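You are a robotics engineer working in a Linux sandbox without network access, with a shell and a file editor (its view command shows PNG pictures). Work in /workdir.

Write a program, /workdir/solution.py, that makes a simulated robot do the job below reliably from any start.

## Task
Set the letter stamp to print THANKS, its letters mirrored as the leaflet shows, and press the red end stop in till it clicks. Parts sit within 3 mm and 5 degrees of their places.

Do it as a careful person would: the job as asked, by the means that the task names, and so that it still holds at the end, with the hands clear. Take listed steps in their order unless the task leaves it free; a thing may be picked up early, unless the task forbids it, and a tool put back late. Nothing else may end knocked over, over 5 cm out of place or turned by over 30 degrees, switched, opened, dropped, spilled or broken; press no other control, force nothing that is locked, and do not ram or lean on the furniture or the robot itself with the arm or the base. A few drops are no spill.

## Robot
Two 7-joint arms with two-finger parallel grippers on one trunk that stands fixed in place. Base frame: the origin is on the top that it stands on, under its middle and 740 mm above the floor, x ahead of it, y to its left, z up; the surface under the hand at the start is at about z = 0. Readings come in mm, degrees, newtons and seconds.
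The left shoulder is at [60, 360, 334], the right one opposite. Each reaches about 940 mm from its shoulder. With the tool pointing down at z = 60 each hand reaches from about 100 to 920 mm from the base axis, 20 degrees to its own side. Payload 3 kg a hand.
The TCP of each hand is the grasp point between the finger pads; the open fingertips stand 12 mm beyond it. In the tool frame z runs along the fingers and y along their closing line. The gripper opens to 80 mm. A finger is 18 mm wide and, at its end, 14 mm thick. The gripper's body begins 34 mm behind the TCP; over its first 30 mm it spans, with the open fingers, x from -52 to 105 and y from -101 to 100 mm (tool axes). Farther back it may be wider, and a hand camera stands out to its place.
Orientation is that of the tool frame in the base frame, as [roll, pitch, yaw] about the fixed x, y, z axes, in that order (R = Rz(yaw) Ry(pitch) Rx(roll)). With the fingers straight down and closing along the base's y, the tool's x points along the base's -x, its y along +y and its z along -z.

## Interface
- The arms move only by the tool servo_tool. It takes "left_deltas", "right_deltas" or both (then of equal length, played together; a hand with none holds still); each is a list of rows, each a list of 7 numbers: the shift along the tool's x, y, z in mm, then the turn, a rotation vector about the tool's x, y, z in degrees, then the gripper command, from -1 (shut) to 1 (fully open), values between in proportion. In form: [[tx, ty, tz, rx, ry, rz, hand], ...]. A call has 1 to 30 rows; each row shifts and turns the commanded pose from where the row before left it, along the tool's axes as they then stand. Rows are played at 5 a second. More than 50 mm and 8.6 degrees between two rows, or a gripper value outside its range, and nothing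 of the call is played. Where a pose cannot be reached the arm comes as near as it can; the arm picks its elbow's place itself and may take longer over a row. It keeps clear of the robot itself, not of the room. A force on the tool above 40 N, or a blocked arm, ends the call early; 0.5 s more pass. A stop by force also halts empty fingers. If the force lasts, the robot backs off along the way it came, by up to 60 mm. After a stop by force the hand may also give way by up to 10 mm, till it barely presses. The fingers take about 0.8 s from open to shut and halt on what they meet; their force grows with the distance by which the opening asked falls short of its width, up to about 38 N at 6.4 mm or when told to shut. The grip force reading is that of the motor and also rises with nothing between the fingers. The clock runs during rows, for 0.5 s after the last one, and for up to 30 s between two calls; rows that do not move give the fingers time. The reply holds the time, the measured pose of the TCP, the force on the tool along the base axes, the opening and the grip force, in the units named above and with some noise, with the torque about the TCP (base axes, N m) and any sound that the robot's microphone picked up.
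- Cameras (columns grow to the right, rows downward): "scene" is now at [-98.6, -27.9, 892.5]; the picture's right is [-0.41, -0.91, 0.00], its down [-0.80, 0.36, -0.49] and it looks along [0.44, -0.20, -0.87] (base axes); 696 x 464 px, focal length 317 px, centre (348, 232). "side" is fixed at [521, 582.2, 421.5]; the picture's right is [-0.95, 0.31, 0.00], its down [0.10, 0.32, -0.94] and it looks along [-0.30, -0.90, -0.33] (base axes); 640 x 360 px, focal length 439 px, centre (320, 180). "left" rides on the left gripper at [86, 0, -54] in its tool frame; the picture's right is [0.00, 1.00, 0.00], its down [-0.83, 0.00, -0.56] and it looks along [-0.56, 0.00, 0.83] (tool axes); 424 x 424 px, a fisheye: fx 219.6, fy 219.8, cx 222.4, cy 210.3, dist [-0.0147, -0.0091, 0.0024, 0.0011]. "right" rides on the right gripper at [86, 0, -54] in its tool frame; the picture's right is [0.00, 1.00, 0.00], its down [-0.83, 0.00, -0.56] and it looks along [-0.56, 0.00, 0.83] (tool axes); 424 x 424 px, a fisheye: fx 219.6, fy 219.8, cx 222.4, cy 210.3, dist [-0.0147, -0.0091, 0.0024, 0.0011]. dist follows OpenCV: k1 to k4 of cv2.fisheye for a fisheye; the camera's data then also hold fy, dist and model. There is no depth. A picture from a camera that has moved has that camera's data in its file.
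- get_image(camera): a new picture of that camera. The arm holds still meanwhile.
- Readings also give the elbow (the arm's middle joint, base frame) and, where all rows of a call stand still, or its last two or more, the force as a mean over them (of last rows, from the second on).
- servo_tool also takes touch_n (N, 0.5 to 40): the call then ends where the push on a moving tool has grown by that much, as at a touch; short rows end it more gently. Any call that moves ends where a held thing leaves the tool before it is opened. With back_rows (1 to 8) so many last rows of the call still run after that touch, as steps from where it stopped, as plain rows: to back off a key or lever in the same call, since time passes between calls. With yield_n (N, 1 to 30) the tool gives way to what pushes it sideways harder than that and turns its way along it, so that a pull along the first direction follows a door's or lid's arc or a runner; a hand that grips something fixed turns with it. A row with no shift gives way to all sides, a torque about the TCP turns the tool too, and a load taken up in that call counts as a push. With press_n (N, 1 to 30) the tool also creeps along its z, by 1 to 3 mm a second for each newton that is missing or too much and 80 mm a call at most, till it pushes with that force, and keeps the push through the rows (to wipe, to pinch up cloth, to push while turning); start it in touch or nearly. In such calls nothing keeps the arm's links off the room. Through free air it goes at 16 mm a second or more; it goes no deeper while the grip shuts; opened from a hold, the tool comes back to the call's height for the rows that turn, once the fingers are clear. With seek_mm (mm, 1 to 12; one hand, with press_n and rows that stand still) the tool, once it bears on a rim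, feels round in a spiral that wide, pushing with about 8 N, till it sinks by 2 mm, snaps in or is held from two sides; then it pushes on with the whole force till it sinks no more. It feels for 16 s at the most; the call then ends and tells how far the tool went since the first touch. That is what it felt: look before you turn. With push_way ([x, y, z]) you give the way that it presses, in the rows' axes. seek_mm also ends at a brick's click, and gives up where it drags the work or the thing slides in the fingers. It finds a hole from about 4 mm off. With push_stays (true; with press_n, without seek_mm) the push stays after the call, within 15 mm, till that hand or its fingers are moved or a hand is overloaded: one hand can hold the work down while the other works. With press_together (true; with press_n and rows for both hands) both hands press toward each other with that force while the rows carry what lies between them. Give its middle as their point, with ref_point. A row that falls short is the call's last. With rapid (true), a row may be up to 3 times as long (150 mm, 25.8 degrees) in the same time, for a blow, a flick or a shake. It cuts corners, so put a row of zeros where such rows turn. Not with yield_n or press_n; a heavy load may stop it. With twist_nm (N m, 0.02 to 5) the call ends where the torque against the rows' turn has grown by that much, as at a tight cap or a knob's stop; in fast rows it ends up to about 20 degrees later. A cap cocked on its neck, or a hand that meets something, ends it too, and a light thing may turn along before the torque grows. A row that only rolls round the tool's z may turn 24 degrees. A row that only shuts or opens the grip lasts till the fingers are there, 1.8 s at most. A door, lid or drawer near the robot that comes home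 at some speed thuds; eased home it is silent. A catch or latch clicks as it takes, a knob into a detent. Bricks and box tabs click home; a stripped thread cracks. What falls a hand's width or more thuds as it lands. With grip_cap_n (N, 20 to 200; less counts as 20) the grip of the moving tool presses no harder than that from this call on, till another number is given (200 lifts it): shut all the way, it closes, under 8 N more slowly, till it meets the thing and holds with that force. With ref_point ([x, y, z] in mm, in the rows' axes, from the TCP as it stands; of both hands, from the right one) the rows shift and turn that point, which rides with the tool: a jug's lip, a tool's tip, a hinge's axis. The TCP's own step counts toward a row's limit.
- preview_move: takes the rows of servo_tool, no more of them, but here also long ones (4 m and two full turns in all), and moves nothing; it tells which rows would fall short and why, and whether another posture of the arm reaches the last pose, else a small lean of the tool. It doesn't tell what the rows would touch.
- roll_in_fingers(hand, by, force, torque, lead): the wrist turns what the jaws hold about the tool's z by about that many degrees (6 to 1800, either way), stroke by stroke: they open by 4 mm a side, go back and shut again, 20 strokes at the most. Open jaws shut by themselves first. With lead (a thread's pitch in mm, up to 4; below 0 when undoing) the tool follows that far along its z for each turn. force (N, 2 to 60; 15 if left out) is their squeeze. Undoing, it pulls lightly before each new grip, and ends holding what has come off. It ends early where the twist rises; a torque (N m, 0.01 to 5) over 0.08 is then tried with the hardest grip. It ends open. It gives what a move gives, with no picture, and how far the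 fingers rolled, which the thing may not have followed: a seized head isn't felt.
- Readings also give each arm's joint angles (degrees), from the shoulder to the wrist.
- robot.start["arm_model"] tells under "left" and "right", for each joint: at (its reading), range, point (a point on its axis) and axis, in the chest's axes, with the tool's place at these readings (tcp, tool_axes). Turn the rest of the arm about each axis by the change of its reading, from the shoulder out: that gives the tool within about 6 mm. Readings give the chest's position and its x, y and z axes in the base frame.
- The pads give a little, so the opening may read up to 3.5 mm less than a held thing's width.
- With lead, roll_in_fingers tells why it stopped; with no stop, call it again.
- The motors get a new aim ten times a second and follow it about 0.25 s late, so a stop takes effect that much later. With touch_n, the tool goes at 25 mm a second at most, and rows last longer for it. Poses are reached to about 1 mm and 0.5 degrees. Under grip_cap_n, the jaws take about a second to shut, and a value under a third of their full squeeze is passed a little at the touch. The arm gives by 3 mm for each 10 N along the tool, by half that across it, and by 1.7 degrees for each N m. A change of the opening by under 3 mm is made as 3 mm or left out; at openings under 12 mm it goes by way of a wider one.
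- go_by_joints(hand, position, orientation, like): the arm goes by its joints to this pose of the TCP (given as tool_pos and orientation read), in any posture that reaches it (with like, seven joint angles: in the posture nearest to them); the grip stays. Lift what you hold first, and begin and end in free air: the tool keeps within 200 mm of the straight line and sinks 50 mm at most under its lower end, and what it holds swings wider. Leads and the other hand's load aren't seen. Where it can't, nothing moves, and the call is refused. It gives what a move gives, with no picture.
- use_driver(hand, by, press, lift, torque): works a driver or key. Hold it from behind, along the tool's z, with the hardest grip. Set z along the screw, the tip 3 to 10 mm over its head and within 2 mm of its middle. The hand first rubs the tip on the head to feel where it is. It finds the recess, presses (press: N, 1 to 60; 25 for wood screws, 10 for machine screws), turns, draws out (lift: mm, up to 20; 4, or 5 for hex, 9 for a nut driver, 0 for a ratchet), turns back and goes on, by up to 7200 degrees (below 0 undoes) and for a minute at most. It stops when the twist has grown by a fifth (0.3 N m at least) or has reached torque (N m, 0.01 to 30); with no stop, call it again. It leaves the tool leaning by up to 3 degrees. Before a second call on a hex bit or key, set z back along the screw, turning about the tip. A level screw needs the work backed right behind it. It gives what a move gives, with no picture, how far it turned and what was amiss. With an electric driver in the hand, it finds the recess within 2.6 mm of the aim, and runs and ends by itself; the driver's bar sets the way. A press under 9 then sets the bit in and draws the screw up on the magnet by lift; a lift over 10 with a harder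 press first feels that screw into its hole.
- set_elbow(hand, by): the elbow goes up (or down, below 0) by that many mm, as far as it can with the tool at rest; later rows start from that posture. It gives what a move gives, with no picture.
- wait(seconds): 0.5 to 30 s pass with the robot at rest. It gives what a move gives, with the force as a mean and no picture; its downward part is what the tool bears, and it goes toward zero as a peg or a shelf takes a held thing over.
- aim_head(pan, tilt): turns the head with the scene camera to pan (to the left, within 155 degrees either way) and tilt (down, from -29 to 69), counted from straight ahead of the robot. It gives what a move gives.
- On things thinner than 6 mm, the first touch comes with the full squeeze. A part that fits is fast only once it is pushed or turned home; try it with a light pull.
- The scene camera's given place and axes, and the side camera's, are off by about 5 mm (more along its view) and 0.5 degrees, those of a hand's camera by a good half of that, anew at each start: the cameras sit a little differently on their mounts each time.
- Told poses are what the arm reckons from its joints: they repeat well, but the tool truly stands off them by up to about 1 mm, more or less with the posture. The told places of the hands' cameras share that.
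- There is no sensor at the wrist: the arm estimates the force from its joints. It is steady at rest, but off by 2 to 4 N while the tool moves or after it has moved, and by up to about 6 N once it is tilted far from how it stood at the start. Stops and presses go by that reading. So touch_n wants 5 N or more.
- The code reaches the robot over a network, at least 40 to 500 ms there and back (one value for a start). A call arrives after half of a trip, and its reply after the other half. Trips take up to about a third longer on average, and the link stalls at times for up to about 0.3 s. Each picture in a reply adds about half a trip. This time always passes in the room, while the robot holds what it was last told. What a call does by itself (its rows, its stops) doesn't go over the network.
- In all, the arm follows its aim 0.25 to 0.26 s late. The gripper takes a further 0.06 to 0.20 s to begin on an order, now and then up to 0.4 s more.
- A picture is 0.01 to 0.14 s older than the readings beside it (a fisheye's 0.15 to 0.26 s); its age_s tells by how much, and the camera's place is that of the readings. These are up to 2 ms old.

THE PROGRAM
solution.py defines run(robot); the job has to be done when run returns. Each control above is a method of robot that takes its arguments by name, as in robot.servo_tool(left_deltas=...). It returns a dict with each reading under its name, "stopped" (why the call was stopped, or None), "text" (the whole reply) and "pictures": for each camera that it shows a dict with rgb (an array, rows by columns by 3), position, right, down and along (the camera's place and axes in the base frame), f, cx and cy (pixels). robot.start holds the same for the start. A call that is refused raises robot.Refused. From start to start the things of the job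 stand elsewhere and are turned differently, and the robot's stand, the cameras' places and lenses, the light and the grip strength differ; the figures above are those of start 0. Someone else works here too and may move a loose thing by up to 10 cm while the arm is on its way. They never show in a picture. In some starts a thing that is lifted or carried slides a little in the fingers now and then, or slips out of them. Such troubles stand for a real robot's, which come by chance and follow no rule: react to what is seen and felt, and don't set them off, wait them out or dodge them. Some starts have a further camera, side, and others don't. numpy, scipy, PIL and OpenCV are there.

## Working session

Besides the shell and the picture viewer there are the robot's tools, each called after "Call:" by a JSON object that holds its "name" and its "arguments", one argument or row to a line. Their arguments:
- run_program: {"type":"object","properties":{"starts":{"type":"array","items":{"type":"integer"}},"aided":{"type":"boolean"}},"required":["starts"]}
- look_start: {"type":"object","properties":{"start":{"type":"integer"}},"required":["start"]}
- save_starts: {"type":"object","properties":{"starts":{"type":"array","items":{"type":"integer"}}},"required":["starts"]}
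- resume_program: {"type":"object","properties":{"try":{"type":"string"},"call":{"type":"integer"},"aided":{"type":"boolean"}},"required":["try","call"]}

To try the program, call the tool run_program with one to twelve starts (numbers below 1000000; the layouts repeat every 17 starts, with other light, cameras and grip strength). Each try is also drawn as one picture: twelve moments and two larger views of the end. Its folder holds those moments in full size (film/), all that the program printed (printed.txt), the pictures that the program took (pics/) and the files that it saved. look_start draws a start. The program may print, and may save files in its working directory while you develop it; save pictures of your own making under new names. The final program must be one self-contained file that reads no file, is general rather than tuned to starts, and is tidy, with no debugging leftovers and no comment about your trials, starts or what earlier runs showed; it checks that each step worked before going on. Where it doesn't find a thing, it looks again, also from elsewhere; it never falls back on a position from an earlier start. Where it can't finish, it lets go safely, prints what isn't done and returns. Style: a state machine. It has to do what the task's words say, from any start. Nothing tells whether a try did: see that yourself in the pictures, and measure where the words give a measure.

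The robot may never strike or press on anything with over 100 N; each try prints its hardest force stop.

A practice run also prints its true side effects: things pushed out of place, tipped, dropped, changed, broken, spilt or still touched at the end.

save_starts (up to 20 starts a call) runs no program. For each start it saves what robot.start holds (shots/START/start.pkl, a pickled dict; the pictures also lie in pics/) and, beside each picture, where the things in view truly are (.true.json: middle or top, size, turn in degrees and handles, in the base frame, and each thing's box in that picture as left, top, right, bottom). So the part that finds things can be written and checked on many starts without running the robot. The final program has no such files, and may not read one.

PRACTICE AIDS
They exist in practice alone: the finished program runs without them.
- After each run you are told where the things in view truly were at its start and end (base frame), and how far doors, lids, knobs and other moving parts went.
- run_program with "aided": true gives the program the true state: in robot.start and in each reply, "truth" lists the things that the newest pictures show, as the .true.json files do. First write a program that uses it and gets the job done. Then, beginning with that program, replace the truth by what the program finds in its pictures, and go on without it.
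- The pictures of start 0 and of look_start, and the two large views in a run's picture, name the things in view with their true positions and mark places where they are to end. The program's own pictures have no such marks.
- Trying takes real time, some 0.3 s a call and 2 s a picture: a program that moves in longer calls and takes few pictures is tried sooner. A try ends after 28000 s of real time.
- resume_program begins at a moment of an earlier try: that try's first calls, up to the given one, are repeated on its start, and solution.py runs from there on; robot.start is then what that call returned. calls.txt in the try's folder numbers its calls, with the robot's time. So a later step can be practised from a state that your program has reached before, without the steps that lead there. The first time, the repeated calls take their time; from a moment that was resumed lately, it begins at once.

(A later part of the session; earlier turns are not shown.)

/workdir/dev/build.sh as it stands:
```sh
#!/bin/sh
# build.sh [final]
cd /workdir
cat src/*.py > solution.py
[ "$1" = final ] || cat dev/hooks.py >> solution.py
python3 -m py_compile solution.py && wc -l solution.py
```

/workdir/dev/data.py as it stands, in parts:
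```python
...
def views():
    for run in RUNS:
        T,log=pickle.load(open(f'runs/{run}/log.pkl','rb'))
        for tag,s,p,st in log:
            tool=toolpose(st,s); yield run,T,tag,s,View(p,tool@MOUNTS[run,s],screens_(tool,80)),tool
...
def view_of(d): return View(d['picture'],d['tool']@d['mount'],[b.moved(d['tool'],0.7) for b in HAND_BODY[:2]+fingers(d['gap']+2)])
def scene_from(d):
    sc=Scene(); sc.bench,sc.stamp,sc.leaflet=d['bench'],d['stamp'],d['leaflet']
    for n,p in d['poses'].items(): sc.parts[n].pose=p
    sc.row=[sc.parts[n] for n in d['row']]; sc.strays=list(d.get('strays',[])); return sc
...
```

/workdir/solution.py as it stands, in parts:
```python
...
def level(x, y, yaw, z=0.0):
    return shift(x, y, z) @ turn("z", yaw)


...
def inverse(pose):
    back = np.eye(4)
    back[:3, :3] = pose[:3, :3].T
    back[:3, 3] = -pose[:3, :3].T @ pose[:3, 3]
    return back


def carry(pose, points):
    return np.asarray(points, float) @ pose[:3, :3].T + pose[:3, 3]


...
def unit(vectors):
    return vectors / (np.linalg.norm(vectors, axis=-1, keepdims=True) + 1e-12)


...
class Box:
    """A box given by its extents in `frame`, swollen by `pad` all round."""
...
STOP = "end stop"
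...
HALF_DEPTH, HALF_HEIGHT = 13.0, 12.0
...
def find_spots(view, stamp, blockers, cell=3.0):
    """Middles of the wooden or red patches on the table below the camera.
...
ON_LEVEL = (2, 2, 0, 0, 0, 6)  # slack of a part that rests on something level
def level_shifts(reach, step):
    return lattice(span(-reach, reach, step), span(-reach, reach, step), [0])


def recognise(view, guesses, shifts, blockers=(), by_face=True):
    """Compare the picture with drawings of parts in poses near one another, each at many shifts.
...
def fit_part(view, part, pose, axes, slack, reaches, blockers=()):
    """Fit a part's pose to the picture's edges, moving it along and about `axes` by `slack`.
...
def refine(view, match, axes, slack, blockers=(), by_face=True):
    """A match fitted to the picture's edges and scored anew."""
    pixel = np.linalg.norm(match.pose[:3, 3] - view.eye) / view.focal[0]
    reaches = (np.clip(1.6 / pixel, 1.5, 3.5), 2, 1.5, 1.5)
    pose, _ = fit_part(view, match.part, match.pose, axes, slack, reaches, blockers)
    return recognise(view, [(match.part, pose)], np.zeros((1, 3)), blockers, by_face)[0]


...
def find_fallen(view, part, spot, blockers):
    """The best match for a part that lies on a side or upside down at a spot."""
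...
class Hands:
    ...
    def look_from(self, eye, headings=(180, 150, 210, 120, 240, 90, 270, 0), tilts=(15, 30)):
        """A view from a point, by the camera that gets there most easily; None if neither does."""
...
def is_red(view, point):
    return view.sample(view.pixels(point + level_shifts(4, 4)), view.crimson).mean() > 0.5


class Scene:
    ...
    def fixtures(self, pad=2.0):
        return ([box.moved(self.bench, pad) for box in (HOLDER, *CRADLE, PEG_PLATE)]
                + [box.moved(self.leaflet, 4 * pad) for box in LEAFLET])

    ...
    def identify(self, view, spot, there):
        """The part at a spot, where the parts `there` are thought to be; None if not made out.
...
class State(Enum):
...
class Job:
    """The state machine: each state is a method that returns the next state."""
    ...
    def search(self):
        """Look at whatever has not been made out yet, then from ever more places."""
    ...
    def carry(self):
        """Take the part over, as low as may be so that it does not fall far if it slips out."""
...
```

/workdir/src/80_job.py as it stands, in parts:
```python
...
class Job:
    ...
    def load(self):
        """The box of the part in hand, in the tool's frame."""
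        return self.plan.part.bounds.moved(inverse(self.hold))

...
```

```bash
cd /workdir && cat src/70_plan.py && cat src/40_view.py
```

```text
# ---------------------------------------------------------------- planning

# hold: the tool's pose in the part's frame. width: of the part between the fingers.
Grip = namedtuple("Grip", "hold width cost")
# pose: the part's, as it is picked. rest: its pose on the table afterwards; None for the slot.
Plan = namedtuple("Plan", "part pose side grip pick put rest")

PAD_CLEARANCE = 2.0
EASY_REACH = 780.0  # from a shoulder to the table
SHIFTING_TILTS = (0, 10, 20, 30, 40, 53, -18, -32)
CRAMPED_LEANS = lattice(span(-45, 60, 7.5), (0, -6, 6, -11, 11, -15, 15))  # tilt, way off middle
TURN_OVER_TILTS = ((48, -32), (-32, 48))
LOW_LIFT = 45.0  # takes a part clear of the others, on the table or in the slot


class Station(namedtuple("Station", "tool opening hover posture cost")):
    """A tool pose at a part, the fingers' opening, a clear pose above and the posture there."""

    @property
    def low(self):
        return between(self.tool, self.hover, min(1, LOW_LIFT / apart(self.tool, self.hover)[0]))


def padded_at(point, heading, tilt):
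    """The tool pose that has the middle of the pads at a point."""
    return shift(*point) @ downward(heading, tilt) @ shift(*-PAD_MIDDLE)


def pad_reach(tilt):
    """How far a pad stands out from its middle, sideways and downward."""
    return carry(turn("y", tilt), PAD_CORNERS - PAD_MIDDLE).max(0)[[0, 2]]


def setting_grips(part):
    """Grips that leave the pads above the rim and clear of the neighbour as a part is set."""
    if part.name == STOP:
        options = [(0, tilt, abs(tilt - 72)) for tilt in (62, 72, 80, 90)]
    else:
        options = [(heading, tilt, 5 * abs(tilt) - 3 * min(tilt, 0))
                   for heading in (0, 180) for tilt in (0, 12, 24, 36, -12, -24)]
    for heading, tilt, cost in options:
        sideways, down = pad_reach(tilt)
        x = min(0, part.width / 2 - PAD_CLEARANCE - sideways)
        z = 7 if part.name == STOP else RIM - SLOT_FLOOR - HALF_HEIGHT + PAD_CLEARANCE + down
        yield Grip(padded_at((x, 0, z), heading, tilt), 2 * HALF_DEPTH, cost)


def pressing_grips():
    """Poses in which the shut fingers' lowest edge bears on the stop, clear of the last letter."""
    options = [(0, 0, -4, 0), (180, 0, -4, 0), (0, 35, -4, 150), (0, 55, -4, 200), (0, 72, -4, 250)]
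    options += [(heading, tilt, -9, 300) for heading in (90, -90) for tilt in (0, 20, -20)]
    wide, _, long = PAD_CORNERS.max(0)
    for heading, tilt, x, cost in options:
        hold = (shift(x, 0, HALF_HEIGHT) @ downward(heading, tilt)
                @ shift(np.sign(tilt) * wide, 0, -long))
        yield Grip(hold, 2 * HALF_DEPTH, cost)


def shifting_grips(part, pose, cramped=False):
    """Grips to move a part on the table, or to turn it over toward a better rest.

    Each comes with the hand's tilt at letting go and with the tilt at which the part would rest.
    For a cramped place they are more finely graded, and take the part high up and off its middle.
    """
    centre, yaw = pose[:3, 3], level_axis(pose)
    floor = carry(pose, part.corners)[:, 2].min()
    floor = RIM if SLOT_FLOOR - 3 < floor < RIM else floor
    top = carry(pose, part.body.corners())[:, 2].max()
    needed = part.turns_needed(pose)
    leans = CRAMPED_LEANS if cramped else lattice(SHIFTING_TILTS, [0])
    for step in range(0, 360, 5 if cramped else 15):
        heading, skew = yaw + step, abs((step + 45) % 90 - 45)
        frame = level(*centre[:2], heading)
        width = 2 * np.abs(carry(inverse(frame) @ pose, part.corners)[:, 1]).max()
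        for tilt, aside in leans:
            height = max(top - 4 * (not cramped), floor + PAD_CLEARANCE + pad_reach(tilt)[1])
            tool = padded_at(carry(frame, (aside, 0, height)), heading, tilt)
            cost = 5000 * (needed > 0) + abs(tilt) + (40 + skew) * (skew > 0 or width > 30)
            yield Grip(inverse(pose) @ tool, width, cost + (6 + skew / 3) * abs(aside)), tilt, tilt
        for tilt, last in TURN_OVER_TILTS if skew == 0 and width < 31 else ():
            way = np.sign(last - tilt)
            turned = part.resting(downward(0, tilt + 90 * way) @ inverse(downward(heading, tilt))
                                  @ pose)
            if part.turns_needed(turned) < needed:
                aside = way * max(0, PAD_CLEARANCE + 1 + pad_reach(last)[1] - turned[2, 3])
                height = max(centre[2], floor + PAD_CLEARANCE + pad_reach(tilt)[1])
                tool = padded_at(carry(frame, (aside, 0, height)), heading, tilt)
                yield Grip(inverse(pose) @ tool, width, 0), last, tilt + 90 * way


class Planner:
    """Chooses the arm, the grip and the poses that take one part nearer to its place."""

    CHANGE_OF_ARM = 80
    # Ways up from a part, as (toward the camera's side, up), in the order of preference.
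    WAYS_UP = ((0, 100), (0, 65), (-50, 75), (50, 75), (0, 40), (-60, 45), (60, 45))

    def __init__(self, hands, part, absent=None, more=()):
        self.scene, self.arms, self.part = hands.scene, hands.arms, part
        self.sides = sorted(SIDES, key=lambda side: side != hands.working.side)
        self.near = {side: hands.arms[side].joints for side in SIDES}
        obstacles = self.scene.obstacles(without=(part, absent)) + list(more)
        self.spaces = {side: Space(side, obstacles, PARKED) for side in SIDES}

    def station(self, side, pose, grip, near, leeway=0.0):
        """How an arm comes to a grip on the part in a pose, or None if it cannot.

        With leeway, as for a small change to a plan, the hand may come that much nearer to things.
        """
        space, tool = self.spaces[side], pose @ grip.hold
        in_slot, lenient = self.scene.in_slot(pose), leeway > 0
        for play in (11, 6):
            points = HAND_SKIN if in_slot else hand_points(grip.width + play)
            room = space.hand_room(tool, points)[0] + leeway
            if room > 0:
                break
        if (room <= 0 or carry(tool, points)[:, 2].min() < 1
                or not space.posture([tool], near, lenient)):
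            return None
        load = carry(inverse(grip.hold), self.part.bounds.skin(8))
        forward = np.cross((0, 0, 1), tool[:3, 1])
        for rank, (out, up) in enumerate([(0, LOW_LIFT)] if in_slot else self.WAYS_UP):
            tools = [shift(*share * (out * forward + (0, 0, up))) @ tool
                     for share in (1, 0.75, 0.5, 0.25)]
            rooms = space.hand_room(tools, np.vstack([points, load]) if out else points) + leeway
            found = (rooms.min() > 0 and rooms[0] > 5
                     and not any(map(self.arms[side].shuns, (tool, tools[0])))
                     and space.posture([*tools[::2], tool], near, lenient))
            if found:
                cost = found[1] + 25 * rank + 12 * max(0, 4 - room) + 15 * (11 - play)
                return Station(tool, grip.width + play, tools[0], found[0], cost)
        return None

    @property
    def goal(self):
        return self.scene.stamp @ self.part.place() if self.part.home is None else self.part.home

    def last_grips(self):
        """The arms and grips that can put the part in its place, each after its cost."""
        grips = setting_grips(self.part)
        if self.part.home is not None:
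            grips = [grip for grip, *_ in shifting_grips(self.part, self.goal) if grip.width < 30]
        options = [(grip.cost + self.CHANGE_OF_ARM * rank, side, grip)
                   for grip in grips for rank, side in enumerate(self.sides)
                   if self.station(side, self.goal, grip, self.near[side])]
        return sorted(options, key=lambda option: option[0])

    def direct(self, pose, any_will_do=False):
        """The cheapest plan that brings the part to its place with one grip, from a pose."""
        if self.part.turns_needed(pose):
            return None
        best, least = None, np.inf
        for (cost, side, grip), twin in itertools.product(self.last_grips, self.part.twins):
            if best and (any_will_do or cost + 100 > least):
                break
            pick = self.station(side, pose @ twin, grip, self.near[side])
            put = pick and self.station(side, self.goal, grip, pick.posture)
            if put and cost + pick.cost + put.cost < least:
                best = Plan(self.part, pose @ twin, side, grip, pick, put, self.part.home)
                least = cost + pick.cost + put.cost
        return best

    def free_spots(self, side, start, count=10):
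        """Roomy spots on the table, near a point, the stamp and an arm, best first."""
        points = carry(self.scene.bench, lattice(span(-280, 280, 20), span(-220, 200, 20), [12]))
        room = np.min([box.distance(points) for box in self.spaces[side].all_boxes], 0)
        from_start, from_stamp, from_arm = (np.linalg.norm(points - point, axis=1) for point in (
            start, self.scene.bench[:3, 3], SHOULDER[side]))
        cost = (0.4 * from_start + 0.6 * from_stamp + 4 * np.maximum(from_arm - EASY_REACH, 0)
                - 3 * np.minimum(room, 90))
        spots = []
        for k in np.argsort(cost):
            if room[k] > 35 and all(np.linalg.norm(points[k] - spot) > 55 for spot in spots):
                spots.append(points[k])
        return spots[:count]

    def places(self, side, grip, tilt, resting_tilt, start, near):
        """Stations at which a held part can be set down, each with how it will then rest."""
        back = inverse(grip.hold)
        for x, y, _ in self.free_spots(side, start):
            found = []
            for heading in range(0, 360, 30):
                leaning, rest = (downward(heading, angle) @ back for angle in (tilt, resting_tilt))
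                leaning[:2, 3] = rest[:2, 3] = x, y
                put = self.station(side, self.part.resting(leaning), grip, near)
                found += [(put, self.part.resting(rest))] if put else []
            yield from sorted(found, key=lambda option: option[0].cost)

    def leads_on(self, rest):
        """Whether the part could be set, or turned over further, from a pose."""
        if not self.part.turns_needed(rest):
            return self.direct(rest, any_will_do=True) is not None
        return any(self.station(side, rest, grip, PARKED) for side in self.sides
                   for grip, tilt, resting_tilt in shifting_grips(self.part, rest)
                   if tilt != resting_tilt)

    def picks(self, grips):
        """Where either arm can take the part, in the order of the grips' costs."""
        for grip, *tilts in sorted(grips, key=lambda option: option[0].cost):
            for rank, side in enumerate(self.sides):
                pick = self.station(side, self.part.pose, grip, self.near[side])
                if pick:
                    yield grip.cost + pick.cost + self.CHANGE_OF_ARM * rank, side, grip, tilts, pick

    def can_pick(self):
        return any(self.picks(shifting_grips(self.part, self.part.pose)))

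    def pressing(self):
        """The cheapest plan that brings the fingertips down on the stop."""
        options = self.picks((grip, 0, 0) for grip in pressing_grips())
        for _, side, grip, _, pick in sorted(options, key=lambda option: option[0]):
            return Plan(self.part, self.part.pose, side, grip, pick, pick, None)
        return None

    def by_way_of_table(self, away_from=None, cramped=False):
        """A plan that sets the part down where, or how, it can be gripped better."""
        pose = self.part.pose
        options = itertools.islice(self.picks(shifting_grips(self.part, pose, cramped)),
                                   60 if cramped else 6)
        for _, side, grip, tilts, pick in sorted(options, key=lambda option: option[0])[:6]:
            plans = (Plan(self.part, pose, side, grip, pick, put, rest)
                     for put, rest in self.places(side, grip, *tilts, pose[:3, 3], pick.posture)
                     if away_from is None or np.linalg.norm(rest[:3, 3] - away_from) > 130)
            tried = []
            for plan in itertools.islice(plans, 30):
                if self.leads_on(plan.rest):
                    return plan
                tried.append(plan)
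            if tried and tilts[0] != tilts[1]:  # turning it over is a gain in itself
                return tried[0]
        return None

    def off_the_holder(self, pose):
        """A plan that takes a part, which lies anyhow near a pose, with the fingers wide apart."""
        for tilt, side, heading in itertools.product((0, 15, 30), self.sides, (0, 180)):
            z = PAD_CLEARANCE + pad_reach(tilt)[1] - HALF_HEIGHT
            grip = Grip(padded_at((0, 0, z), heading, tilt), 50, 0)
            pick = self.station(side, pose, grip, self.near[side])
            places = pick and self.places(side, grip, tilt, tilt, pose[:3, 3], pick.posture)
            for put, rest in places or ():
                return Plan(self.part, pose, side, grip, pick, put, rest)
        return None

    def plan(self):
        return self.direct(self.part.pose) or self.by_way_of_table()


def plan_for(hands, part):
    """A plan for a part, or else for another one that has to be moved first.

    That is one which the growing row would put out of reach, or one that hems the part in.
    """
    scene = hands.scene
    others = [other for other in scene.on_table() if other is not part and other in scene.wanted]
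    for other in others:
        if not Planner(hands, other, more=scene.row_before(other)).can_pick():
            plan = Planner(hands, other).by_way_of_table()
            if plan:
                return plan
    plan = Planner(hands, part).plan()
    for other in sorted(others, key=lambda other: apart(other.pose, part.pose)[0])[:3]:
        if plan is None and Planner(hands, part, absent=other).plan():
            plan = Planner(hands, other).by_way_of_table(away_from=part.pose[:3, 3])
    return plan or Planner(hands, part).by_way_of_table(cramped=True)


# ---------------------------------------------------------------- pictures

# What grows across an edge, as weights on the logarithms of red, green and blue.
LIGHTER, ANYTHING = (1.0, 0.0, 0.0), (0.0, 0.0, 0.0)
LESS_RED, LESS_YELLOW = (-1.0, 1.5, -0.5), (1.0, -2.0, 1.0)


def outline(corners, normal, contrast, step, closed=True):
    """Samples of an edge that runs anticlockwise about `normal`, with the inside on its left.

    Each holds a point, the edge's direction, the way out and the contrast in going out.
    """
    corners = np.asarray(corners, float)
    rows = []
    for a, b in list(zip(corners, np.roll(corners, -1, 0)))[:None if closed else -1]:
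        count = max(1, int(np.linalg.norm(b - a) / step))
        along = unit(b - a)
        rows += [(a + (b - a) * (k + 0.5) / count, along, np.cross(along, normal), contrast)
                 for k in range(count)]
    return np.array(rows)


def silhouette(box, eye, contrast):
    """Samples of the edges that bound a box as seen from `eye`."""
    eye, rows = carry(box.back, eye), []
    for first, second in itertools.combinations(np.concatenate([np.eye(3), -np.eye(3)]), 2):
        along = np.cross(first, second)
        shown = [normal @ eye > np.abs(normal) @ box.half for normal in (first, second)]
        if along.any() and shown[0] != shown[1]:
            reach = np.abs(along) @ box.half - 1.5
            rows += [((first + second) * box.half + t * along, along, first + second, contrast)
                     for t in span(-reach, reach, 1.5)]
    return carry_edges(box.pose, np.array(rows).reshape(-1, 4, 3))


def carry_edges(pose, edges):
    moved = edges.copy()
    moved[:, :3] = edges[:, :3] @ pose[:3, :3].T
    moved[:, 0] += pose[:3, 3]
    return moved


class View:
    """A picture from a hand's camera, with the camera's pose and the boxes of the hand in it."""

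    def __init__(self, picture, camera, screens=()):
        self.camera, self.screens = camera, list(screens)
        self.eye = camera[:3, 3]
        self.focal = np.array([picture["f"], picture["fy"]])
        self.centre = np.array([picture["cx"], picture["cy"]])
        self.bend = picture["dist"]
        rgb = cv2.GaussianBlur(np.asarray(picture["rgb"], np.float32), (0, 0), 0.6)
        self.size = np.array(rgb.shape[1::-1])
        # The gripper's white body fills the foot of the picture and tells the colour cast.
        white = np.median(rgb[-52:-28, 160:-140], (0, 1)) + 1
        self.rgb = rgb * (white.mean() / white)
        red, green, blue = cv2.split(cv2.GaussianBlur(np.log(self.rgb + 10), (0, 0), 0.6))
        self.light = self.rgb[..., 0].copy()
        self.warm = np.clip((red - blue - 0.06) / 0.12, 0, 1)
        self.hue = np.clip(red - 2 * green + blue, -0.2, 0.2)  # low on wood, high on rubber
        self.brown = np.clip((red - green - 0.12) / 0.1, 0, 1)
        self.crimson = np.clip((red - green - 1.5 * (green - blue) - 0.14) / 0.2, 0, 1)

    def pixels(self, points):
        local = (np.asarray(points, float) - self.eye) @ self.camera[:3, :3]
        off_axis = np.linalg.norm(local[..., :2], axis=-1, keepdims=True) + 1e-9
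        angle = np.arctan2(off_axis, local[..., 2:])
        angle = angle * np.polyval([*self.bend[::-1], 1], np.minimum(angle, 1.5) ** 2)
        return local[..., :2] * angle / off_axis * self.focal + self.centre

    def shows(self, points, boxes=()):
        """Which points lie in the picture, hidden neither by the hand nor by `boxes`."""
        pixels = self.pixels(points)
        seen = ((pixels > 4) & (pixels < self.size - 5)).all(-1)
        seen &= np.linalg.norm(pixels - self.centre, axis=-1) < 0.97 * self.focal[0]
        for box in [*self.screens, *boxes]:
            seen &= ~box.hides(self.eye, points)
        return seen

    def sample(self, pixels, image=None):
        image = self.rgb if image is None else image
        rows = np.asarray(pixels, np.float32).reshape(-1, pixels.shape[-2], 2)
        values = cv2.remap(image, rows, None, cv2.INTER_LINEAR, borderMode=cv2.BORDER_REPLICATE)
        return values.reshape(pixels.shape[:-1] + image.shape[2:])

    def evened(self, point):
        """The picture's brightness, with shadows toned down but not the print near a point."""
        size = min(int(10 * self.focal[0] / np.linalg.norm(point - self.eye)) | 1, 31)
        around = cv2.morphologyEx(self.light, cv2.MORPH_CLOSE,
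                                  cv2.getStructuringElement(cv2.MORPH_ELLIPSE, (size, size)))
        return self.light * (128 / (around + 5)) ** 0.7

    def find_edges(self, pose, edges, reach):
        """Search across each edge sample: where the edge lies, its normal and its strength."""
        points = carry(pose, edges[:, 0])
        pixels = self.pixels(points)
        along, out = (self.pixels(points + 0.2 * edges[:, k] @ pose[:3, :3].T) - pixels
                      for k in (1, 2))
        along = unit(along)
        normal = unit(out - along * (out * along).sum(1, keepdims=True))
        steps = np.arange(-reach - 1, reach + 1.1, 0.5)
        line = pixels[:, None] + steps[:, None] * normal[:, None]
        colours = np.mean([self.sample(line + k * along[:, None]) for k in (-0.8, 0, 0.8)], 0)
        slope = np.linalg.norm(colours[:, 2:] - colours[:, :-2], axis=2)
        logs = np.einsum("nsc,nc->ns", np.log(colours + 8), edges[:, 3])
        fitting = np.clip((logs[:, 2:] - logs[:, :-2]) / 0.03, 0, 1)
        fitting[~edges[:, 3].any(1)] = 1
        merit = np.sqrt(slope) * fitting * np.exp(-0.5 * (steps[1:-1] / reach) ** 2)
        merit[:, 1:-1] *= (slope[:, 1:-1] >= slope[:, :-2]) & (slope[:, 1:-1] >= slope[:, 2:])
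        peak = merit[:, 1:-1].argmax(1) + 1
        index = np.arange(len(peak))
        before, top, after = (slope[index, peak + k] for k in (-1, 0, 1))
        fine = 0.25 * (after - before) / np.maximum(2 * top - before - after, 1e-3)
        offset = steps[peak + 1] + np.clip(fine, -0.5, 0.5)
        strength = np.clip(top / 15, 0, 1) * fitting[index, peak] * (merit[index, peak] > 0)
        return pixels + offset[:, None] * normal, normal, strength

    def fit(self, pose, edges, slack, reaches=(4, 2.5, 1.5)):
        """Move a pose, along and about its own axes, till its edges lie on the picture's.

        `slack` tells how far it may be off in each of the six. Returns the pose and the share
        of the edges that agree.
        """
        if len(edges) < 8:
            return pose, 0.0
        free = np.flatnonzero(slack)
        basis = np.diag(np.asarray(slack, float))[free]
        amounts = np.zeros(len(free))

        def moved(amounts):
            step = amounts @ basis
            return pose @ shift(*step[:3]) @ spin(step[3:])

        def misses(amounts):
            return ((self.pixels(carry(moved(amounts), edges[:, 0])) - found) * normal).sum(1)

        for reach in reaches:
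            found, normal, strength = self.find_edges(moved(amounts), edges, reach)
            miss = misses(amounts)
            slopes = np.stack([(misses(amounts + 0.01 * axis) - miss) / 0.01
                               for axis in np.eye(len(free))], 1)
            change = np.zeros(len(free))
            for tolerance in np.geomspace(reach, max(0.5, reach / 4), 6):
                weight = strength / (1 + ((miss + slopes @ change) / tolerance) ** 2)
                weighed = slopes.T * weight
                change = -np.linalg.solve(weighed @ slopes + np.eye(len(free)),
                                          weighed @ miss + amounts)
            amounts = amounts + change
        return moved(amounts), float(np.mean((np.abs(misses(amounts)) < 1) & (strength > 0.25)))
```

```bash
cd /workdir && cat dev/hooks.py && cat dev/ed.py && ls runs/*/views.pkl | wc -l && grep -n "class Router" -A75 src/30_robot.py
```

```text
# ---- development only
import pickle, time, traceback
np.set_printoptions(suppress=True, precision=1, linewidth=200)
_LOG = open('trace.txt', 'w'); _VIEWS = []; _JOB = []
def _say(*a): print(*a, file=_LOG, flush=True)
def _fmt(T): return f'{T[:3,3]}{rotation_vector(T)}'
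_n0 = Arm._note
def _note(self, reply):
    r = _n0(self, reply); J = _JOB[0]
    h = ' '.join(l for l in reply['text'].splitlines() if 'heard' in l)
    if h: h += str([k for k in reply if 'heard' in k or 'sound' in k])
    t = self.tool; rel = carry(inverse(J.scene.stamp), t[:3,3]) if J.scene.stamp is not None else t[:3,3]
    _say(f"   #{_CALLS[0]} t{reply['time']:.0f} {self.side[0]} {t[:3,3]} rel{rel} h{heading_of(t):.0f} t{tilt_of(t):.0f} gap{self.gap:.1f} F{self.force} q{self.joints.round().astype(int).tolist()}", h, ('STOP ' + r) if r else '')
    return r
Arm._note = _note
_l0 = Arm.look
def _look(self):
    pics = []; p0 = self.picture
    def grab():
        pics.append(p0()); return pics[-1]
    self.picture = grab
    v = _l0(self); del self.picture; J = _JOB[0]
    _VIEWS.append(dict(call=_CALLS[0], picture=pics[0], tool=self.tool, mount=self.mount, gap=self.gap, side=self.side, hold=J.hold, part=J.plan and J.plan.part.name,
        bench=J.scene.bench, stamp=J.scene.stamp, leaflet=J.scene.leaflet, poses={n: None if p.pose is None else p.pose.copy() for n, p in J.scene.parts.items()}, row=[p.name for p in J.scene.row], state=_STATE[0],
        joints={s: a.joints for s, a in J.hands.arms.items()}, strays=list(J.scene.strays)))
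    _say(f'   look {len(_VIEWS)-1} (call {_CALLS[0]})'); return v
Arm.look = _look
_STATE = ['']; _CALLS = [0]
def _wrap(name):
    f = getattr(Job, name)
    def g(self):
        _STATE[0] = name; _say(name.upper(), f'cpu{time.process_time():.0f}')
        try: r = f(self)
        except Setback as e: _say('  SETBACK', e); raise
        if r in (State.APPROACH, State.FETCH):
            p = self.plan; _say('  plan', p.part.name, p.side, 'stage' if p.rest is not None else 'slot', 'tilt', round(tilt_of(p.pick.tool)), p.pose[:3,3], round(heading_of(p.pose)), 'up', p.pose[2,:3], '->', p.put.tool[:3,3], round(tilt_of(p.put.tool)))
        if name in ('survey', 'search', 'set_down', 'review'): _say('  known', {n: (*p.pose[:3,3].round().tolist(), round(heading_of(p.pose))) for n, p in self.scene.parts.items() if p.pose is not None and p not in self.scene.row}, 'strays', self.scene.strays)
        return r
    setattr(Job, name, g)
for _s in State:
    if _s is not State.DONE: _wrap(_s.name.lower())
_s0 = Scene.find_in_slot
def _fis(self, view, part, *a):
    p = _s0(self, view, part, *a); _say('  inslot', part.name, None if p is None else _fmt(inverse(self.stamp @ part.place()) @ p)); return p
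Scene.find_in_slot = _fis
_h0 = find_hold
def find_hold(view, part, tool, hold):
    h = _h0(view, part, tool, hold)
    _say('  hold change', part.name, None if h is None else _fmt(hold @ inverse(h))); return h
_f0 = fit_holder
def fit_holder(view, stamp, *a):
    r = _f0(view, stamp, *a); _say('  holder', r[0][:3,3], f'{heading_of(r[0]):.2f} share {r[1]:.2f}'); return r
_r0 = refine
def refine(*a, **k):
    m = _r0(*a, **k)
    if _STATE[0] not in ('survey', 'search', 'approach'): _say(f'    refine {m.part.name} {a[1].score:.2f}->{m.score:.2f}')
    return m
_w0 = Arm.swing
def _swing(self, joints):
    r = _w0(self, joints)
    if not r: _say('   STRAYED', np.round(joints))
    return r
Arm.swing = _swing
class _Counting:
    def __init__(self, robot): self._r = robot
    def __getattr__(self, k):
        v = getattr(self._r, k)
        if not callable(v) or k == 'Refused': return v
        def g(*a, **kw):
            _CALLS[0] += 1
            try:
                r = v(*a, **kw)
                if k == 'go_by_joints':
                    dev = np.abs(np.array(r[kw['hand'] + '_joint angles']) - kw['like']).max()
                    if dev > 3: _say(f'   DEVIATION {dev:.0f}', np.round(kw['like']))
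                return r
            except self._r.Refused as e: _say('   REFUSED', k, str(e)[:120]); raise
        return g
def run(robot):
    job = Job(_Counting(robot)); _JOB.append(job)
    try: job.run()
    finally: pickle.dump(_VIEWS, open('views.pkl', 'wb'))
def _p(f): return '/workdir/'+(f if '/' in f else 'src/'+f)+('' if '.' in f else '.py')
def sub(f,a,b,n=1):
    f=_p(f); s=open(f).read(); assert a in s,(f,a); open(f,'w').write(s.replace(a,b,n))
def cut(f,a,b,new):
    """replace from marker a up to (not including) marker b"""
    f=_p(f); s=open(f).read(); i=s.index(a); j=s.index(b,i+1) if b else len(s); open(f,'w').write(s[:i]+new+s[j:])
106
210:class Router:
211-    """Finds postures from a start to a goal with free straight joint moves between them."""
212-
213-    LIFTS = (0, 12, 25, 40, 60, 85)
214-    LEAN_BACK = np.array([0, -1, 0, 0, 0, 0, 0])  # raises the hand
215-
216-    def __init__(self, space, start, goal, points, margin):
217-        self.space, self.points, self.margin = space, points, margin
218-        self.start, self.goal = self.ends = np.array([start, goal])
219-        self.room_at_ends = space.room(self.ends, points)
220-
221-    def clear(self, joints):
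222-        """Which postures keep the margin, or near a tighter end as much of it as they can."""
223-        away = np.linalg.norm(joints[:, None] - self.ends, axis=2)
224-        needed = np.minimum(self.margin, (self.room_at_ends - 1.5 + 0.3 * away).min(1))
225-        return self.space.room(joints, self.points) >= needed
226-
227-    @staticmethod
228-    def steps(a, b):
229-        return np.linspace(a, b, int(np.abs(np.subtract(b, a)) @ SWEEP / 14) + 2)
230-
231-    def free(self, a, b):
232-        steps = self.steps(a, b)
233-        return all(self.clear(steps[k::4]).all() for k in range(min(4, len(steps))))
234-
235-    def _stops(self, share):
236-        """Clear postures at a share of the way, at various heights, each after its height."""
237-        side, guide = self.space.side, self.start + share * (self.goal - self.start)
238-        tool = link_frames(side, guide)[6]
239-        tool[:3, 3] = [1 - share, share] @ link_frames(side, self.ends)[:, 6, :3, 3]
240-        joints = np.array([posture_near(side, shift(z=lift) @ tool, guide) for lift in self.LIFTS]
241-                          + [guide + lean * self.LEAN_BACK for lean in (0, 3, 6)])
242-        joints = joints[self.clear(joints) & (np.abs(joints - guide).max(1) < 35)]
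243-        return zip(link_frames(side, joints)[:, 6, 2, 3], joints)
244-
245-    def lowest(self):
246-        """A fairly straight way that rises no higher than it has to, or None."""
247-        if self.room_at_ends.min() < 2:
248-            return None
249-        ways = [(0, [self.start])]
250-        for stops in [*map(self._stops, span(0, 1, 0.25)), [(0, self.goal)]]:
251-            longer = (next(((cost + height, way + [joints]) for cost, way in ways
252-                            if self.free(way[-1], joints)), None) for height, joints in stops)
253-            ways = sorted(filter(None, longer), key=lambda option: option[0])
254-        if not ways:
255-            return None
256-        between = ways[0][1][1:-1]
257-        return [joints for joints in between
258-                if np.abs(joints - self.ends).max(1).min() > 2] + [self.goal]
259-
260-    def shortest(self):
261-        """A way in few moves, or None."""
262-        start, goal = self.ends
263-        if self.free(start, goal):
264-            return [goal]
265-        for lean in (2, 4, 7, 11, 16):
266-            middle = (start + goal) / 2 + lean * self.LEAN_BACK
267-            if self.free(start, middle) and self.free(middle, goal):
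268-                return [middle, goal]
269-        path = self._search()
270-        if path is None:
271-            return None
272-        short = [0]
273-        while short[-1] < len(path) - 1:
274-            here = short[-1]
275-            short.append(next(k for k in range(len(path) - 1, here, -1)
276-                              if k == here + 1 or self.free(path[here], path[k])))
277-        return [path[k] for k in short[1:]]
278-
279-    def _grow(self, tree, aim):
280-        """Add a branch that leads toward a posture as far as is free; tells if it got there."""
281-        tips = np.array([branch[-1] for branch in tree])
282-        branch = tree[((tips - aim) ** 2 @ SWEEP).argmin()]
283-        steps = self.steps(branch[-1], aim)
284-        for k in range(1, len(steps), 10):
285-            clear = self.clear(steps[k:k + 10])
```

```bash
cd /workdir && ls shots | head -30 | tr '\n' ' '; python3 - <<'E'
import json,glob
f=sorted(glob.glob('shots/*/pics/*scene*.true.json'))
print(len(f))
import numpy as np
for g in f[:3]:
    j=json.load(open(g))
    print(g, type(j))
    for t in (j if isinstance(j,list) else j.get('things',j)):
        print('  ',str(t)[:170])
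    break
E
```

```text
0 1 10 11 12 13 14 15 16 2 3 4 5 6 7 8 9 17
shots/0/pics/000_scene.true.json <class 'dict'>
   {'name': 'letter t block', 'centre': [189.0, -255.0, 15.0], 'size': [20.0, 26.0, 29.0], 'yaw': -29.0, 'tilt': 0, 'foot_top_z': [0.0, 29.0], 'box': [375, 266, 385, 277]}
   {'name': 'letter h block', 'centre': [254.0, -324.0, 15.0], 'size': [24.0, 26.0, 29.0], 'yaw': -157.0, 'tilt': 0, 'foot_top_z': [0.0, 29.0], 'box': [384, 238, 396, 252]}
   {'name': 'letter a block', 'centre': [427.0, -137.0, 15.0], 'size': [26.0, 26.0, 29.0], 'yaw': -96.0, 'tilt': 0, 'foot_top_z': [0.0, 29.0], 'box': [307, 217, 318, 229]}
   {'name': 'letter n block', 'centre': [414.0, -225.0, 15.0], 'size': [25.0, 26.0, 29.0], 'yaw': 54.0, 'tilt': 0, 'foot_top_z': [0.0, 29.0], 'box': [335, 210, 344, 222]}
   {'name': 'letter k block', 'centre': [340.0, -370.0, 15.0], 'size': [22.0, 26.0, 29.0], 'yaw': 7.0, 'tilt': 0, 'foot_top_z': [0.0, 29.0], 'box': [384, 212, 395, 224]}
   {'name': 'letter s block', 'centre': [410.0, -317.0, 15.0], 'size': [19.0, 26.0, 29.0], 'yaw': 27.0, 'tilt': 0, 'foot_top_z': [0.0, 29.0], 'box': [361, 201, 370, 213]}
   {'name': 'end stop', 'centre': [393.0, 58.0, 8.0], 'size': [16.0, 26.0, 34.0], 'yaw': 105.0, 'tilt': 90, 'foot_top_z': [0.0, 16.0], 'box': [252, 249, 265, 261]}
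   {'name': 'letter r block', 'centre': [265.0, -377.0, 15.0], 'size': [28.0, 26.0, 29.0], 'yaw': -86.0, 'tilt': 0, 'foot_top_z': [0.0, 29.0], 'box': [397, 229, 409, 242]}
   {'name': 'stamp leaflet', 'centre': [605.0, -103.0, 133.0], 'size': [420.0, 193.0, 265.0], 'yaw': -90.0, 'tilt': 0, 'foot_top_z': [0.0, 265.0], 'box': [187, 96, 352, 232]
   {'name': 'stamp holder', 'centre': [325.0, -172.0, 41.0], 'size': [169.0, 41.0, 69.0], 'yaw': -90.0, 'tilt': 0, 'foot_top_z': [6.0, 75.0], 'box': [305, 219, 364, 254]}
   {'name': 'letter e block', 'centre': [335.0, 38.0, 15.0], 'size': [18.0, 26.0, 29.0], 'yaw': -96.0, 'tilt': 0, 'foot_top_z': [0.0, 29.0], 'box': [264, 262, 274, 275]}
```

```bash
cd /workdir && dev/build.sh && cat >> solution.py <<'E'

def _probe(self):
    for x, y, z in ((-450, 0, 260), (-450, 150, 220), (-410, 0, 170), (-410, 70, 170), (-480, 0, 170), (-480, 70, 170), (-440, -70, 170), (-440, 140, 170)):
        p = carry(self.scene.bench, (x, y, 0))
        self.hands.look_from((*p[:2], z))
    return State.WITHDRAW
Job.survey = _probe
E
python3 -m py_compile solution.py
```

```text
2262 solution.py
```

Call:
{"name": "run_program", "arguments": {
  "starts": [676,666,681,690,670,656]
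}}

```text
start 676: the program ran to its end; ended at 48 s after 44 calls; force stops 0; side effects: none; picture: runs/034_start676/film.png
truly, at the start (base frame, mm): letter t block middle [440.0, -48.0, 15.0], turned 56.0 degrees; letter h block middle [184.0, -437.0, 15.0], turned 91.0 degrees; letter a block middle [351.0, -539.0, 15.0], turned -140.0 degrees; letter n block middle [246.0, -329.0, 15.0], turned -103.0 degrees; letter k block middle [160.0, -234.0, 15.0], turned -74.0 degrees; letter s block middle [222.0, -210.0, 15.0], turned -50.0 degrees; end stop middle [399.0, -217.0, 8.0], turned 2.0 degrees; stamp leaflet middle [596.0, -148.0, 133.0], turned -83.0 degrees; letter e block middle [335.0, -62.0, 15.0], turned -96.0 degrees; letter r block middle [265.0, -477.0, 15.0], turned -86.0 degrees; gold diamond middle [410.0, 113.0, 13.0], turned -96.0 degrees; stamp holder middle [325.0, -272.0, 41.0], turned -90.0 degrees; beige diamond middle [335.0, 113.0, 8.0], turned -83.0 degrees; gold diamond middle [410.0, 198.0, 13.0], turned -111.0 degrees; black diamond middle [260.0, 113.0, 17.0], turned -88.0 degrees
truly, at the end (base frame, mm): letter t block middle [440.0, -48.0, 15.0], turned 56.0 degrees; letter h block middle [184.0, -437.0, 15.0], turned 91.0 degrees; letter a block middle [351.0, -539.0, 15.0], turned -140.0 degrees; letter n block middle [246.0, -329.0, 15.0], turned -103.0 degrees; letter k block middle [160.0, -234.0, 15.0], turned -74.0 degrees; letter s block middle [222.0, -210.0, 15.0], turned -50.0 degrees; end stop middle [399.0, -217.0, 8.0], turned 2.0 degrees
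Not done: the letter T is not in its place; the letter H is not in its place; the letter A is not in its place; the letter N is not in its place; the letter K is not in its place; the letter S is not in its place; the end stop is not in its place; the end stop has not clicked.

start 666: the program ran to its end; ended at 43 s after 42 calls; force stops 0; side effects: none; picture: runs/034_start666/film.png
truly, at the start (base frame, mm): letter t block middle [205.0, -116.0, 15.0], turned 6.0 degrees; letter h block middle [221.0, -392.0, 15.0], turned 176.0 degrees; letter a block middle [433.0, -240.0, 15.0], turned -32.0 degrees; letter n block middle [278.0, 72.0, 15.0], turned -161.0 degrees; letter k block middle [315.0, -375.0, 15.0], turned 116.0 degrees; letter s block middle [145.0, -244.0, 15.0], turned -48.0 degrees; end stop middle [429.0, -136.0, 8.0], turned 127.0 degrees; stamp leaflet middle [600.0, -240.0, 133.0], turned -92.0 degrees; letter r block middle [265.0, -377.0, 15.0], turned -86.0 degrees; stamp holder middle [325.0, -172.0, 41.0], turned -90.0 degrees; letter e block middle [335.0, 38.0, 15.0], turned -96.0 degrees; gold diamond middle [410.0, 213.0, 13.0], turned -96.0 degrees
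truly, at the end (base frame, mm): letter t block middle [205.0, -116.0, 15.0], turned 6.0 degrees; letter h block middle [221.0, -392.0, 15.0], turned 176.0 degrees; letter a block middle [433.0, -240.0, 15.0], turned -32.0 degrees; letter n block middle [278.0, 72.0, 15.0], turned -161.0 degrees; letter k block middle [315.0, -375.0, 15.0], turned 116.0 degrees; letter s block middle [145.0, -244.0, 15.0], turned -48.0 degrees; end stop middle [429.0, -136.0, 8.0], turned 127.0 degrees
Not done: the letter T is not in its place; the letter H is not in its place; the letter A is not in its place; the letter N is not in its place; the letter K is not in its place; the letter S is not in its place; the end stop is not in its place; the end stop has not clicked.

start 681: the program ran to its end; ended at 51 s after 43 calls; force stops 0; side effects: none; picture: runs/034_start681/film.png
truly, at the start (base frame, mm): letter t block middle [228.0, -47.0, 15.0], turned -57.0 degrees; letter h block middle [364.0, -178.0, 15.0], turned 53.0 degrees; letter a block middle [393.0, -290.0, 15.0], turned 151.0 degrees; letter n block middle [151.0, -219.0, 15.0], turned 151.0 degrees; letter k block middle [288.0, -384.0, 15.0], turned 23.0 degrees; letter s block middle [129.0, -26.0, 15.0], turned 39.0 degrees; end stop middle [128.0, -147.0, 8.0], turned -29.0 degrees; stamp leaflet middle [537.0, -108.0, 133.0], turned -91.0 degrees; stamp holder middle [275.0, -222.0, 41.0], turned -90.0 degrees; letter r block middle [215.0, -427.0, 15.0], turned -86.0 degrees; letter e block middle [285.0, -12.0, 15.0], turned -96.0 degrees; gold diamond middle [360.0, 163.0, 13.0], turned -96.0 degrees
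truly, at the end (base frame, mm): letter t block middle [228.0, -47.0, 15.0], turned -57.0 degrees; letter h block middle [364.0, -178.0, 15.0], turned 53.0 degrees; letter a block middle [393.0, -290.0, 15.0], turned 151.0 degrees; letter n block middle [151.0, -219.0, 15.0], turned 151.0 degrees; letter k block middle [288.0, -384.0, 15.0], turned 23.0 degrees; letter s block middle [129.0, -26.0, 15.0], turned 39.0 degrees; end stop middle [128.0, -147.0, 8.0], turned -29.0 degrees
Not done: the letter T is not in its place; the letter H is not in its place; the letter A is not in its place; the letter N is not in its place; the letter K is not in its place; the letter S is not in its place; the end stop is not in its place; the end stop has not clicked.

start 690: the program ran to its end; ended at 67 s after 45 calls; force stops 0; side effects: none; picture: runs/034_start690/film.png
truly, at the start (base frame, mm): letter t block middle [161.0, -576.0, 15.0], turned -126.0 degrees; letter h block middle [444.0, -475.0, 15.0], turned -37.0 degrees; letter a block middle [418.0, -612.0, 15.0], turned 117.0 degrees; letter n block middle [355.0, -218.0, 15.0], turned -58.0 degrees; letter k block middle [439.0, -364.0, 15.0], turned 73.0 degrees; letter s block middle [219.0, -476.0, 15.0], turned 47.0 degrees; end stop middle [217.0, -340.0, 8.0], turned 40.0 degrees; gold diamond middle [410.0, -87.0, 13.0], turned -96.0 degrees; gold diamond middle [410.0, -2.0, 13.0], turned -111.0 degrees; sample mosaic middle [567.0, 148.0, 68.0], turned -90.0 degrees; beige diamond middle [335.0, -87.0, 8.0], turned -83.0 degrees; gold diamond middle [335.0, -2.0, 13.0], turned -101.0 degrees; letter r block middle [265.0, -677.0, 15.0], turned -86.0 degrees; letter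 e block middle [335.0, -262.0, 15.0], turned -96.0 degrees; black diamond middle [260.0, -87.0, 17.0], turned -88.0 degrees; black diamond middle [260.0, -2.0, 17.0], turned -97.0 degrees
truly, at the end (base frame, mm): letter t block middle [161.0, -576.0, 15.0], turned -126.0 degrees; letter h block middle [444.0, -475.0, 15.0], turned -37.0 degrees; letter a block middle [418.0, -612.0, 15.0], turned 117.0 degrees; letter n block middle [355.0, -218.0, 15.0], turned -58.0 degrees; letter k block middle [439.0, -364.0, 15.0], turned 73.0 degrees; letter s block middle [219.0, -476.0, 15.0], turned 47.0 degrees; end stop middle [217.0, -340.0, 8.0], turned 40.0 degrees
Not done: the letter T is not in its place; the letter H is not in its place; the letter A is not in its place; the letter N is not in its place; the letter K is not in its place; the letter S is not in its place; the end stop is not in its place; the end stop has not clicked.

start 670: the program ran to its end; ended at 47 s after 42 calls; force stops 0; side effects: none; picture: runs/034_start670/film.png
truly, at the start (base frame, mm): letter t block middle [186.0, -82.0, 15.0], turned 36.0 degrees; letter h block middle [308.0, -437.0, 15.0], turned -123.0 degrees; letter a block middle [383.0, -345.0, 15.0], turned -137.0 degrees; letter n block middle [168.0, -198.0, 15.0], turned 37.0 degrees; letter k block middle [432.0, -164.0, 15.0], turned 0.0 degrees; letter s block middle [216.0, 61.0, 15.0], turned 124.0 degrees; end stop middle [230.0, -219.0, 8.0], turned 68.0 degrees; stamp leaflet middle [579.0, -228.0, 133.0], turned -92.0 degrees; letter r block middle [265.0, -377.0, 15.0], turned -86.0 degrees; stamp holder middle [325.0, -172.0, 41.0], turned -90.0 degrees; letter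 e block middle [335.0, 38.0, 15.0], turned -96.0 degrees
truly, at the end (base frame, mm): letter t block middle [186.0, -82.0, 15.0], turned 36.0 degrees; letter h block middle [308.0, -437.0, 15.0], turned -123.0 degrees; letter a block middle [383.0, -345.0, 15.0], turned -137.0 degrees; letter n block middle [168.0, -198.0, 15.0], turned 37.0 degrees; letter k block middle [432.0, -164.0, 15.0], turned 0.0 degrees; letter s block middle [216.0, 61.0, 15.0], turned 124.0 degrees; end stop middle [230.0, -219.0, 8.0], turned 68.0 degrees
Not done: the letter T is not in its place; the letter H is not in its place; the letter A is not in its place; the letter N is not in its place; the letter K is not in its place; the letter S is not in its place; the end stop is not in its place; the end stop has not clicked.

start 656: the program ran to its end; ended at 60 s after 45 calls; force stops 0; side effects: none; picture: runs/034_start656/film.png
truly, at the start (base frame, mm): letter t block middle [161.0, -576.0, 15.0], turned -126.0 degrees; letter h block middle [444.0, -475.0, 15.0], turned -37.0 degrees; letter a block middle [418.0, -612.0, 15.0], turned 117.0 degrees; letter n block middle [355.0, -218.0, 15.0], turned -58.0 degrees; letter k block middle [439.0, -364.0, 15.0], turned 73.0 degrees; letter s block middle [219.0, -476.0, 15.0], turned 47.0 degrees; end stop middle [217.0, -340.0, 8.0], turned 40.0 degrees; gold diamond middle [410.0, -87.0, 13.0], turned -96.0 degrees; letter r block middle [265.0, -677.0, 15.0], turned -86.0 degrees; gold diamond middle [410.0, -2.0, 13.0], turned -111.0 degrees; beige diamond middle [335.0, -87.0, 8.0], turned -83.0 degrees; gold diamond middle [335.0, -2.0, 13.0], turned -101.0 degrees; sample mosaic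 middle [567.0, 148.0, 68.0], turned -90.0 degrees; black diamond middle [260.0, -87.0, 17.0], turned -88.0 degrees; letter e block middle [335.0, -262.0, 15.0], turned -96.0 degrees; black diamond middle [260.0, -2.0, 17.0], turned -97.0 degrees
truly, at the end (base frame, mm): letter t block middle [161.0, -576.0, 15.0], turned -126.0 degrees; letter h block middle [444.0, -475.0, 15.0], turned -37.0 degrees; letter a block middle [418.0, -612.0, 15.0], turned 117.0 degrees; letter n block middle [355.0, -218.0, 15.0], turned -58.0 degrees; letter k block middle [439.0, -364.0, 15.0], turned 73.0 degrees; letter s block middle [219.0, -476.0, 15.0], turned 47.0 degrees; end stop middle [217.0, -340.0, 8.0], turned 40.0 degrees
Not done: the letter T is not in its place; the letter H is not in its place; the letter A is not in its place; the letter N is not in its place; the letter K is not in its place; the letter S is not in its place; the end stop is not in its place; the end stop has not clicked.
```

```bash
cd /workdir && cp dev/final_v12.py solution.py && cat > dev/t72.py <<'E'
# what would identify() make of the neighbour's tiles?
exec(open('dev/data.py').read())
NEIGHBOURS = Box((-1200, -515), (-150, 412), (0, 40), pad=5)
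from multiprocessing import Pool
def one(run):
    out=[]
    for d in load(run):
        if d['state']!='survey' : continue
        v=view_of(d); sc=scene_from(d); fx=sc.fixtures()
        for s in find_spots(v,sc.bench,fx):
            r=carry(inverse(sc.bench),s)
            if r[0]>-350: continue
            red=is_red(v,s)
            guesses = [(part, level(*s[:2], yaw, HALF_HEIGHT)) for part in sc.parts.values() if part.name != STOP for yaw in range(0, 360 // len(part.twins), 10)]
            ms = recognise(v, guesses, level_shifts(9, 1.5), fx)
            best = max((refine(v, m, np.eye(4), ON_LEVEL, fx) for m in ms[:4] if m.score >= ms[0].score - 0.1), key=lambda m: m.score)
            above=unit(v.eye-s)[2]>.85 and np.linalg.norm(v.eye-s)<265
            t=''
            if above:
                for n in 'SKA':
                    m=find_fallen(v,sc.parts[n],s,fx)
                    sh=fit_part(v,m.part,m.pose,np.eye(4),ON_LEVEL,(1.5,),fx)[1]
                    t+=f' {n} {m.score:.2f}/{sh:.2f}'
            if red: t+=' RED %.2f'%find_fallen(v,sc.parts[STOP],s,fx).score
            out.append(f"{run} #{d['call']} z{v.eye[2]:.0f} at {r[:2].round()} face {best.part.name} {best.score:.2f}{t}")
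    return out
if __name__=='__main__':
    with Pool(6) as p:
        for o in p.map(one,[r.split('/')[1] for r in sorted(glob.glob('runs/034_*'))]): print('\n'.join(o))
E
nproc; time OMP_NUM_THREADS=1 python3 dev/t72.py > /tmp/t72.txt; wc -l /tmp/t72.txt; python3 - <<'E'
import re,collections,numpy as np
L=open('/tmp/t72.txt').read().splitlines()
G=collections.defaultdict(list)
for l in L:
    x,y=map(float,re.search(r'at \[\s*(\S+)\s+(\S+?)\s*\]',l).groups())
    face=float(re.search(r'face \w (\S+)',l).group(1)); f=[tuple(map(float,m)) for m in re.findall(r'(-?\d\.\d+)/(\d\.\d+)',l)]
    G[(round((x+385)/85),round((y-10)/75))].append((x,y,face,max([a for a,b in f],default=np.nan),max([b for a,b in f],default=np.nan),'RED' in l))
for k,v in sorted(G.items()):
    v=np.array(v,float); print(k,len(v),v[:,:2].mean(0).round(),'face max',v[:,2].max(),'fallen max',np.nanmax(v[:,3]) if np.isfinite(v[:,3]).any() else None,'share max',np.nanmax(v[:,4]) if np.isfinite(v[:,4]).any() else None,'red',v[:,5].sum())
E
```

```text
2
6 /tmp/t72.txt
real	0m0.507s
user	0m0.427s
sys	0m0.092s
Traceback (most recent call last):
  File "<stdin>", line 5, in <module>
AttributeError: 'NoneType' object has no attribute 'groups'
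```

```bash
cd /workdir && python3 - <<'E'
import pickle,numpy as np,cv2,glob
ims=[]
for r in ['034_start676','034_start690','034_start681']:
    V=[d for d in pickle.load(open(f'runs/{r}/views.pkl','rb')) if d['state']=='survey']
    ims.append(np.hstack([np.asarray(V[k]['picture']['rgb'])[...,::-1] for k in (0,1,2,5)]))
cv2.imwrite('/tmp/nb.png',np.vstack(ims))
E
```

```text
Traceback (most recent call last):
  File "<stdin>", line 5, in <module>
IndexError: list index out of range
```

View /tmp/nb.png

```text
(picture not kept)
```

```bash
cd /workdir && sed -i "s/if d\['state'\]!='survey' : continue/if d['leaflet'] is None: continue/; s/Pool(6)/Pool(2)/" dev/t72.py && time OMP_NUM_THREADS=1 python3 dev/t72.py > /tmp/t72.txt; wc -l /tmp/t72.txt; cat > dev/t73.py <<'E'
import re,collections,numpy as np
L=[l for l in open('/tmp/t72.txt').read().splitlines() if l]
G=collections.defaultdict(list)
for l in L:
    x,y=map(float,re.search(r'at \[\s*(\S+)\s+(\S+?)\s*\]',l).groups())
    face=float(re.search(r'face \w (\S+)',l).group(1)); f=[tuple(map(float,m)) for m in re.findall(r'(-?\d\.\d+)/(\d\.\d+)',l)]
    G[(round((x+385)/85),round((y-10)/75))].append((x,y,face,max([a for a,b in f],default=np.nan),max([b for a,b in f],default=np.nan),'RED' in l))
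for k,v in sorted(G.items()):
    v=np.array(v,float); print(k,len(v),v[:,:2].mean(0).round(),'face max',v[:,2].max(),'fallen max',np.nanmax(v[:,3]) if np.isfinite(v[:,3]).any() else None,'share max',np.nanmax(v[:,4]) if np.isfinite(v[:,4]).any() else None,'red',v[:,5].sum())
E
python3 dev/t73.py; python3 - <<'E'
import pickle,numpy as np,cv2,glob
ims=[]
for r in ['034_start676','034_start690','034_start681']:
    V=[d for d in pickle.load(open(f'runs/{r}/views.pkl','rb')) if d['leaflet'] is not None]
    ims.append(np.hstack([np.asarray(V[k]['picture']['rgb'])[...,::-1] for k in (0,1,2,5)]))
cv2.imwrite('/tmp/nb2.png',np.vstack(ims))
E
```

```text
191 /tmp/t72.txt
(-1, 0) 48 [-470.   11.] face max 0.73 fallen max 0.78 share max 0.68 red 0.0
(-1, 1) 48 [-473.   88.] face max 0.78 fallen max 0.8 share max 0.7 red 0.0
(0, -1) 1 [-388.  -48.] face max 0.63 fallen max None share max None red 0.0
(0, 0) 46 [-388.   14.] face max 0.7 fallen max 0.84 share max 0.79 red 0.0
(0, 1) 48 [-385.   86.] face max 0.74 fallen max 0.78 share max 0.7 red 0.0
real	1m3.455s
user	2m1.298s
sys	0m2.640s
```

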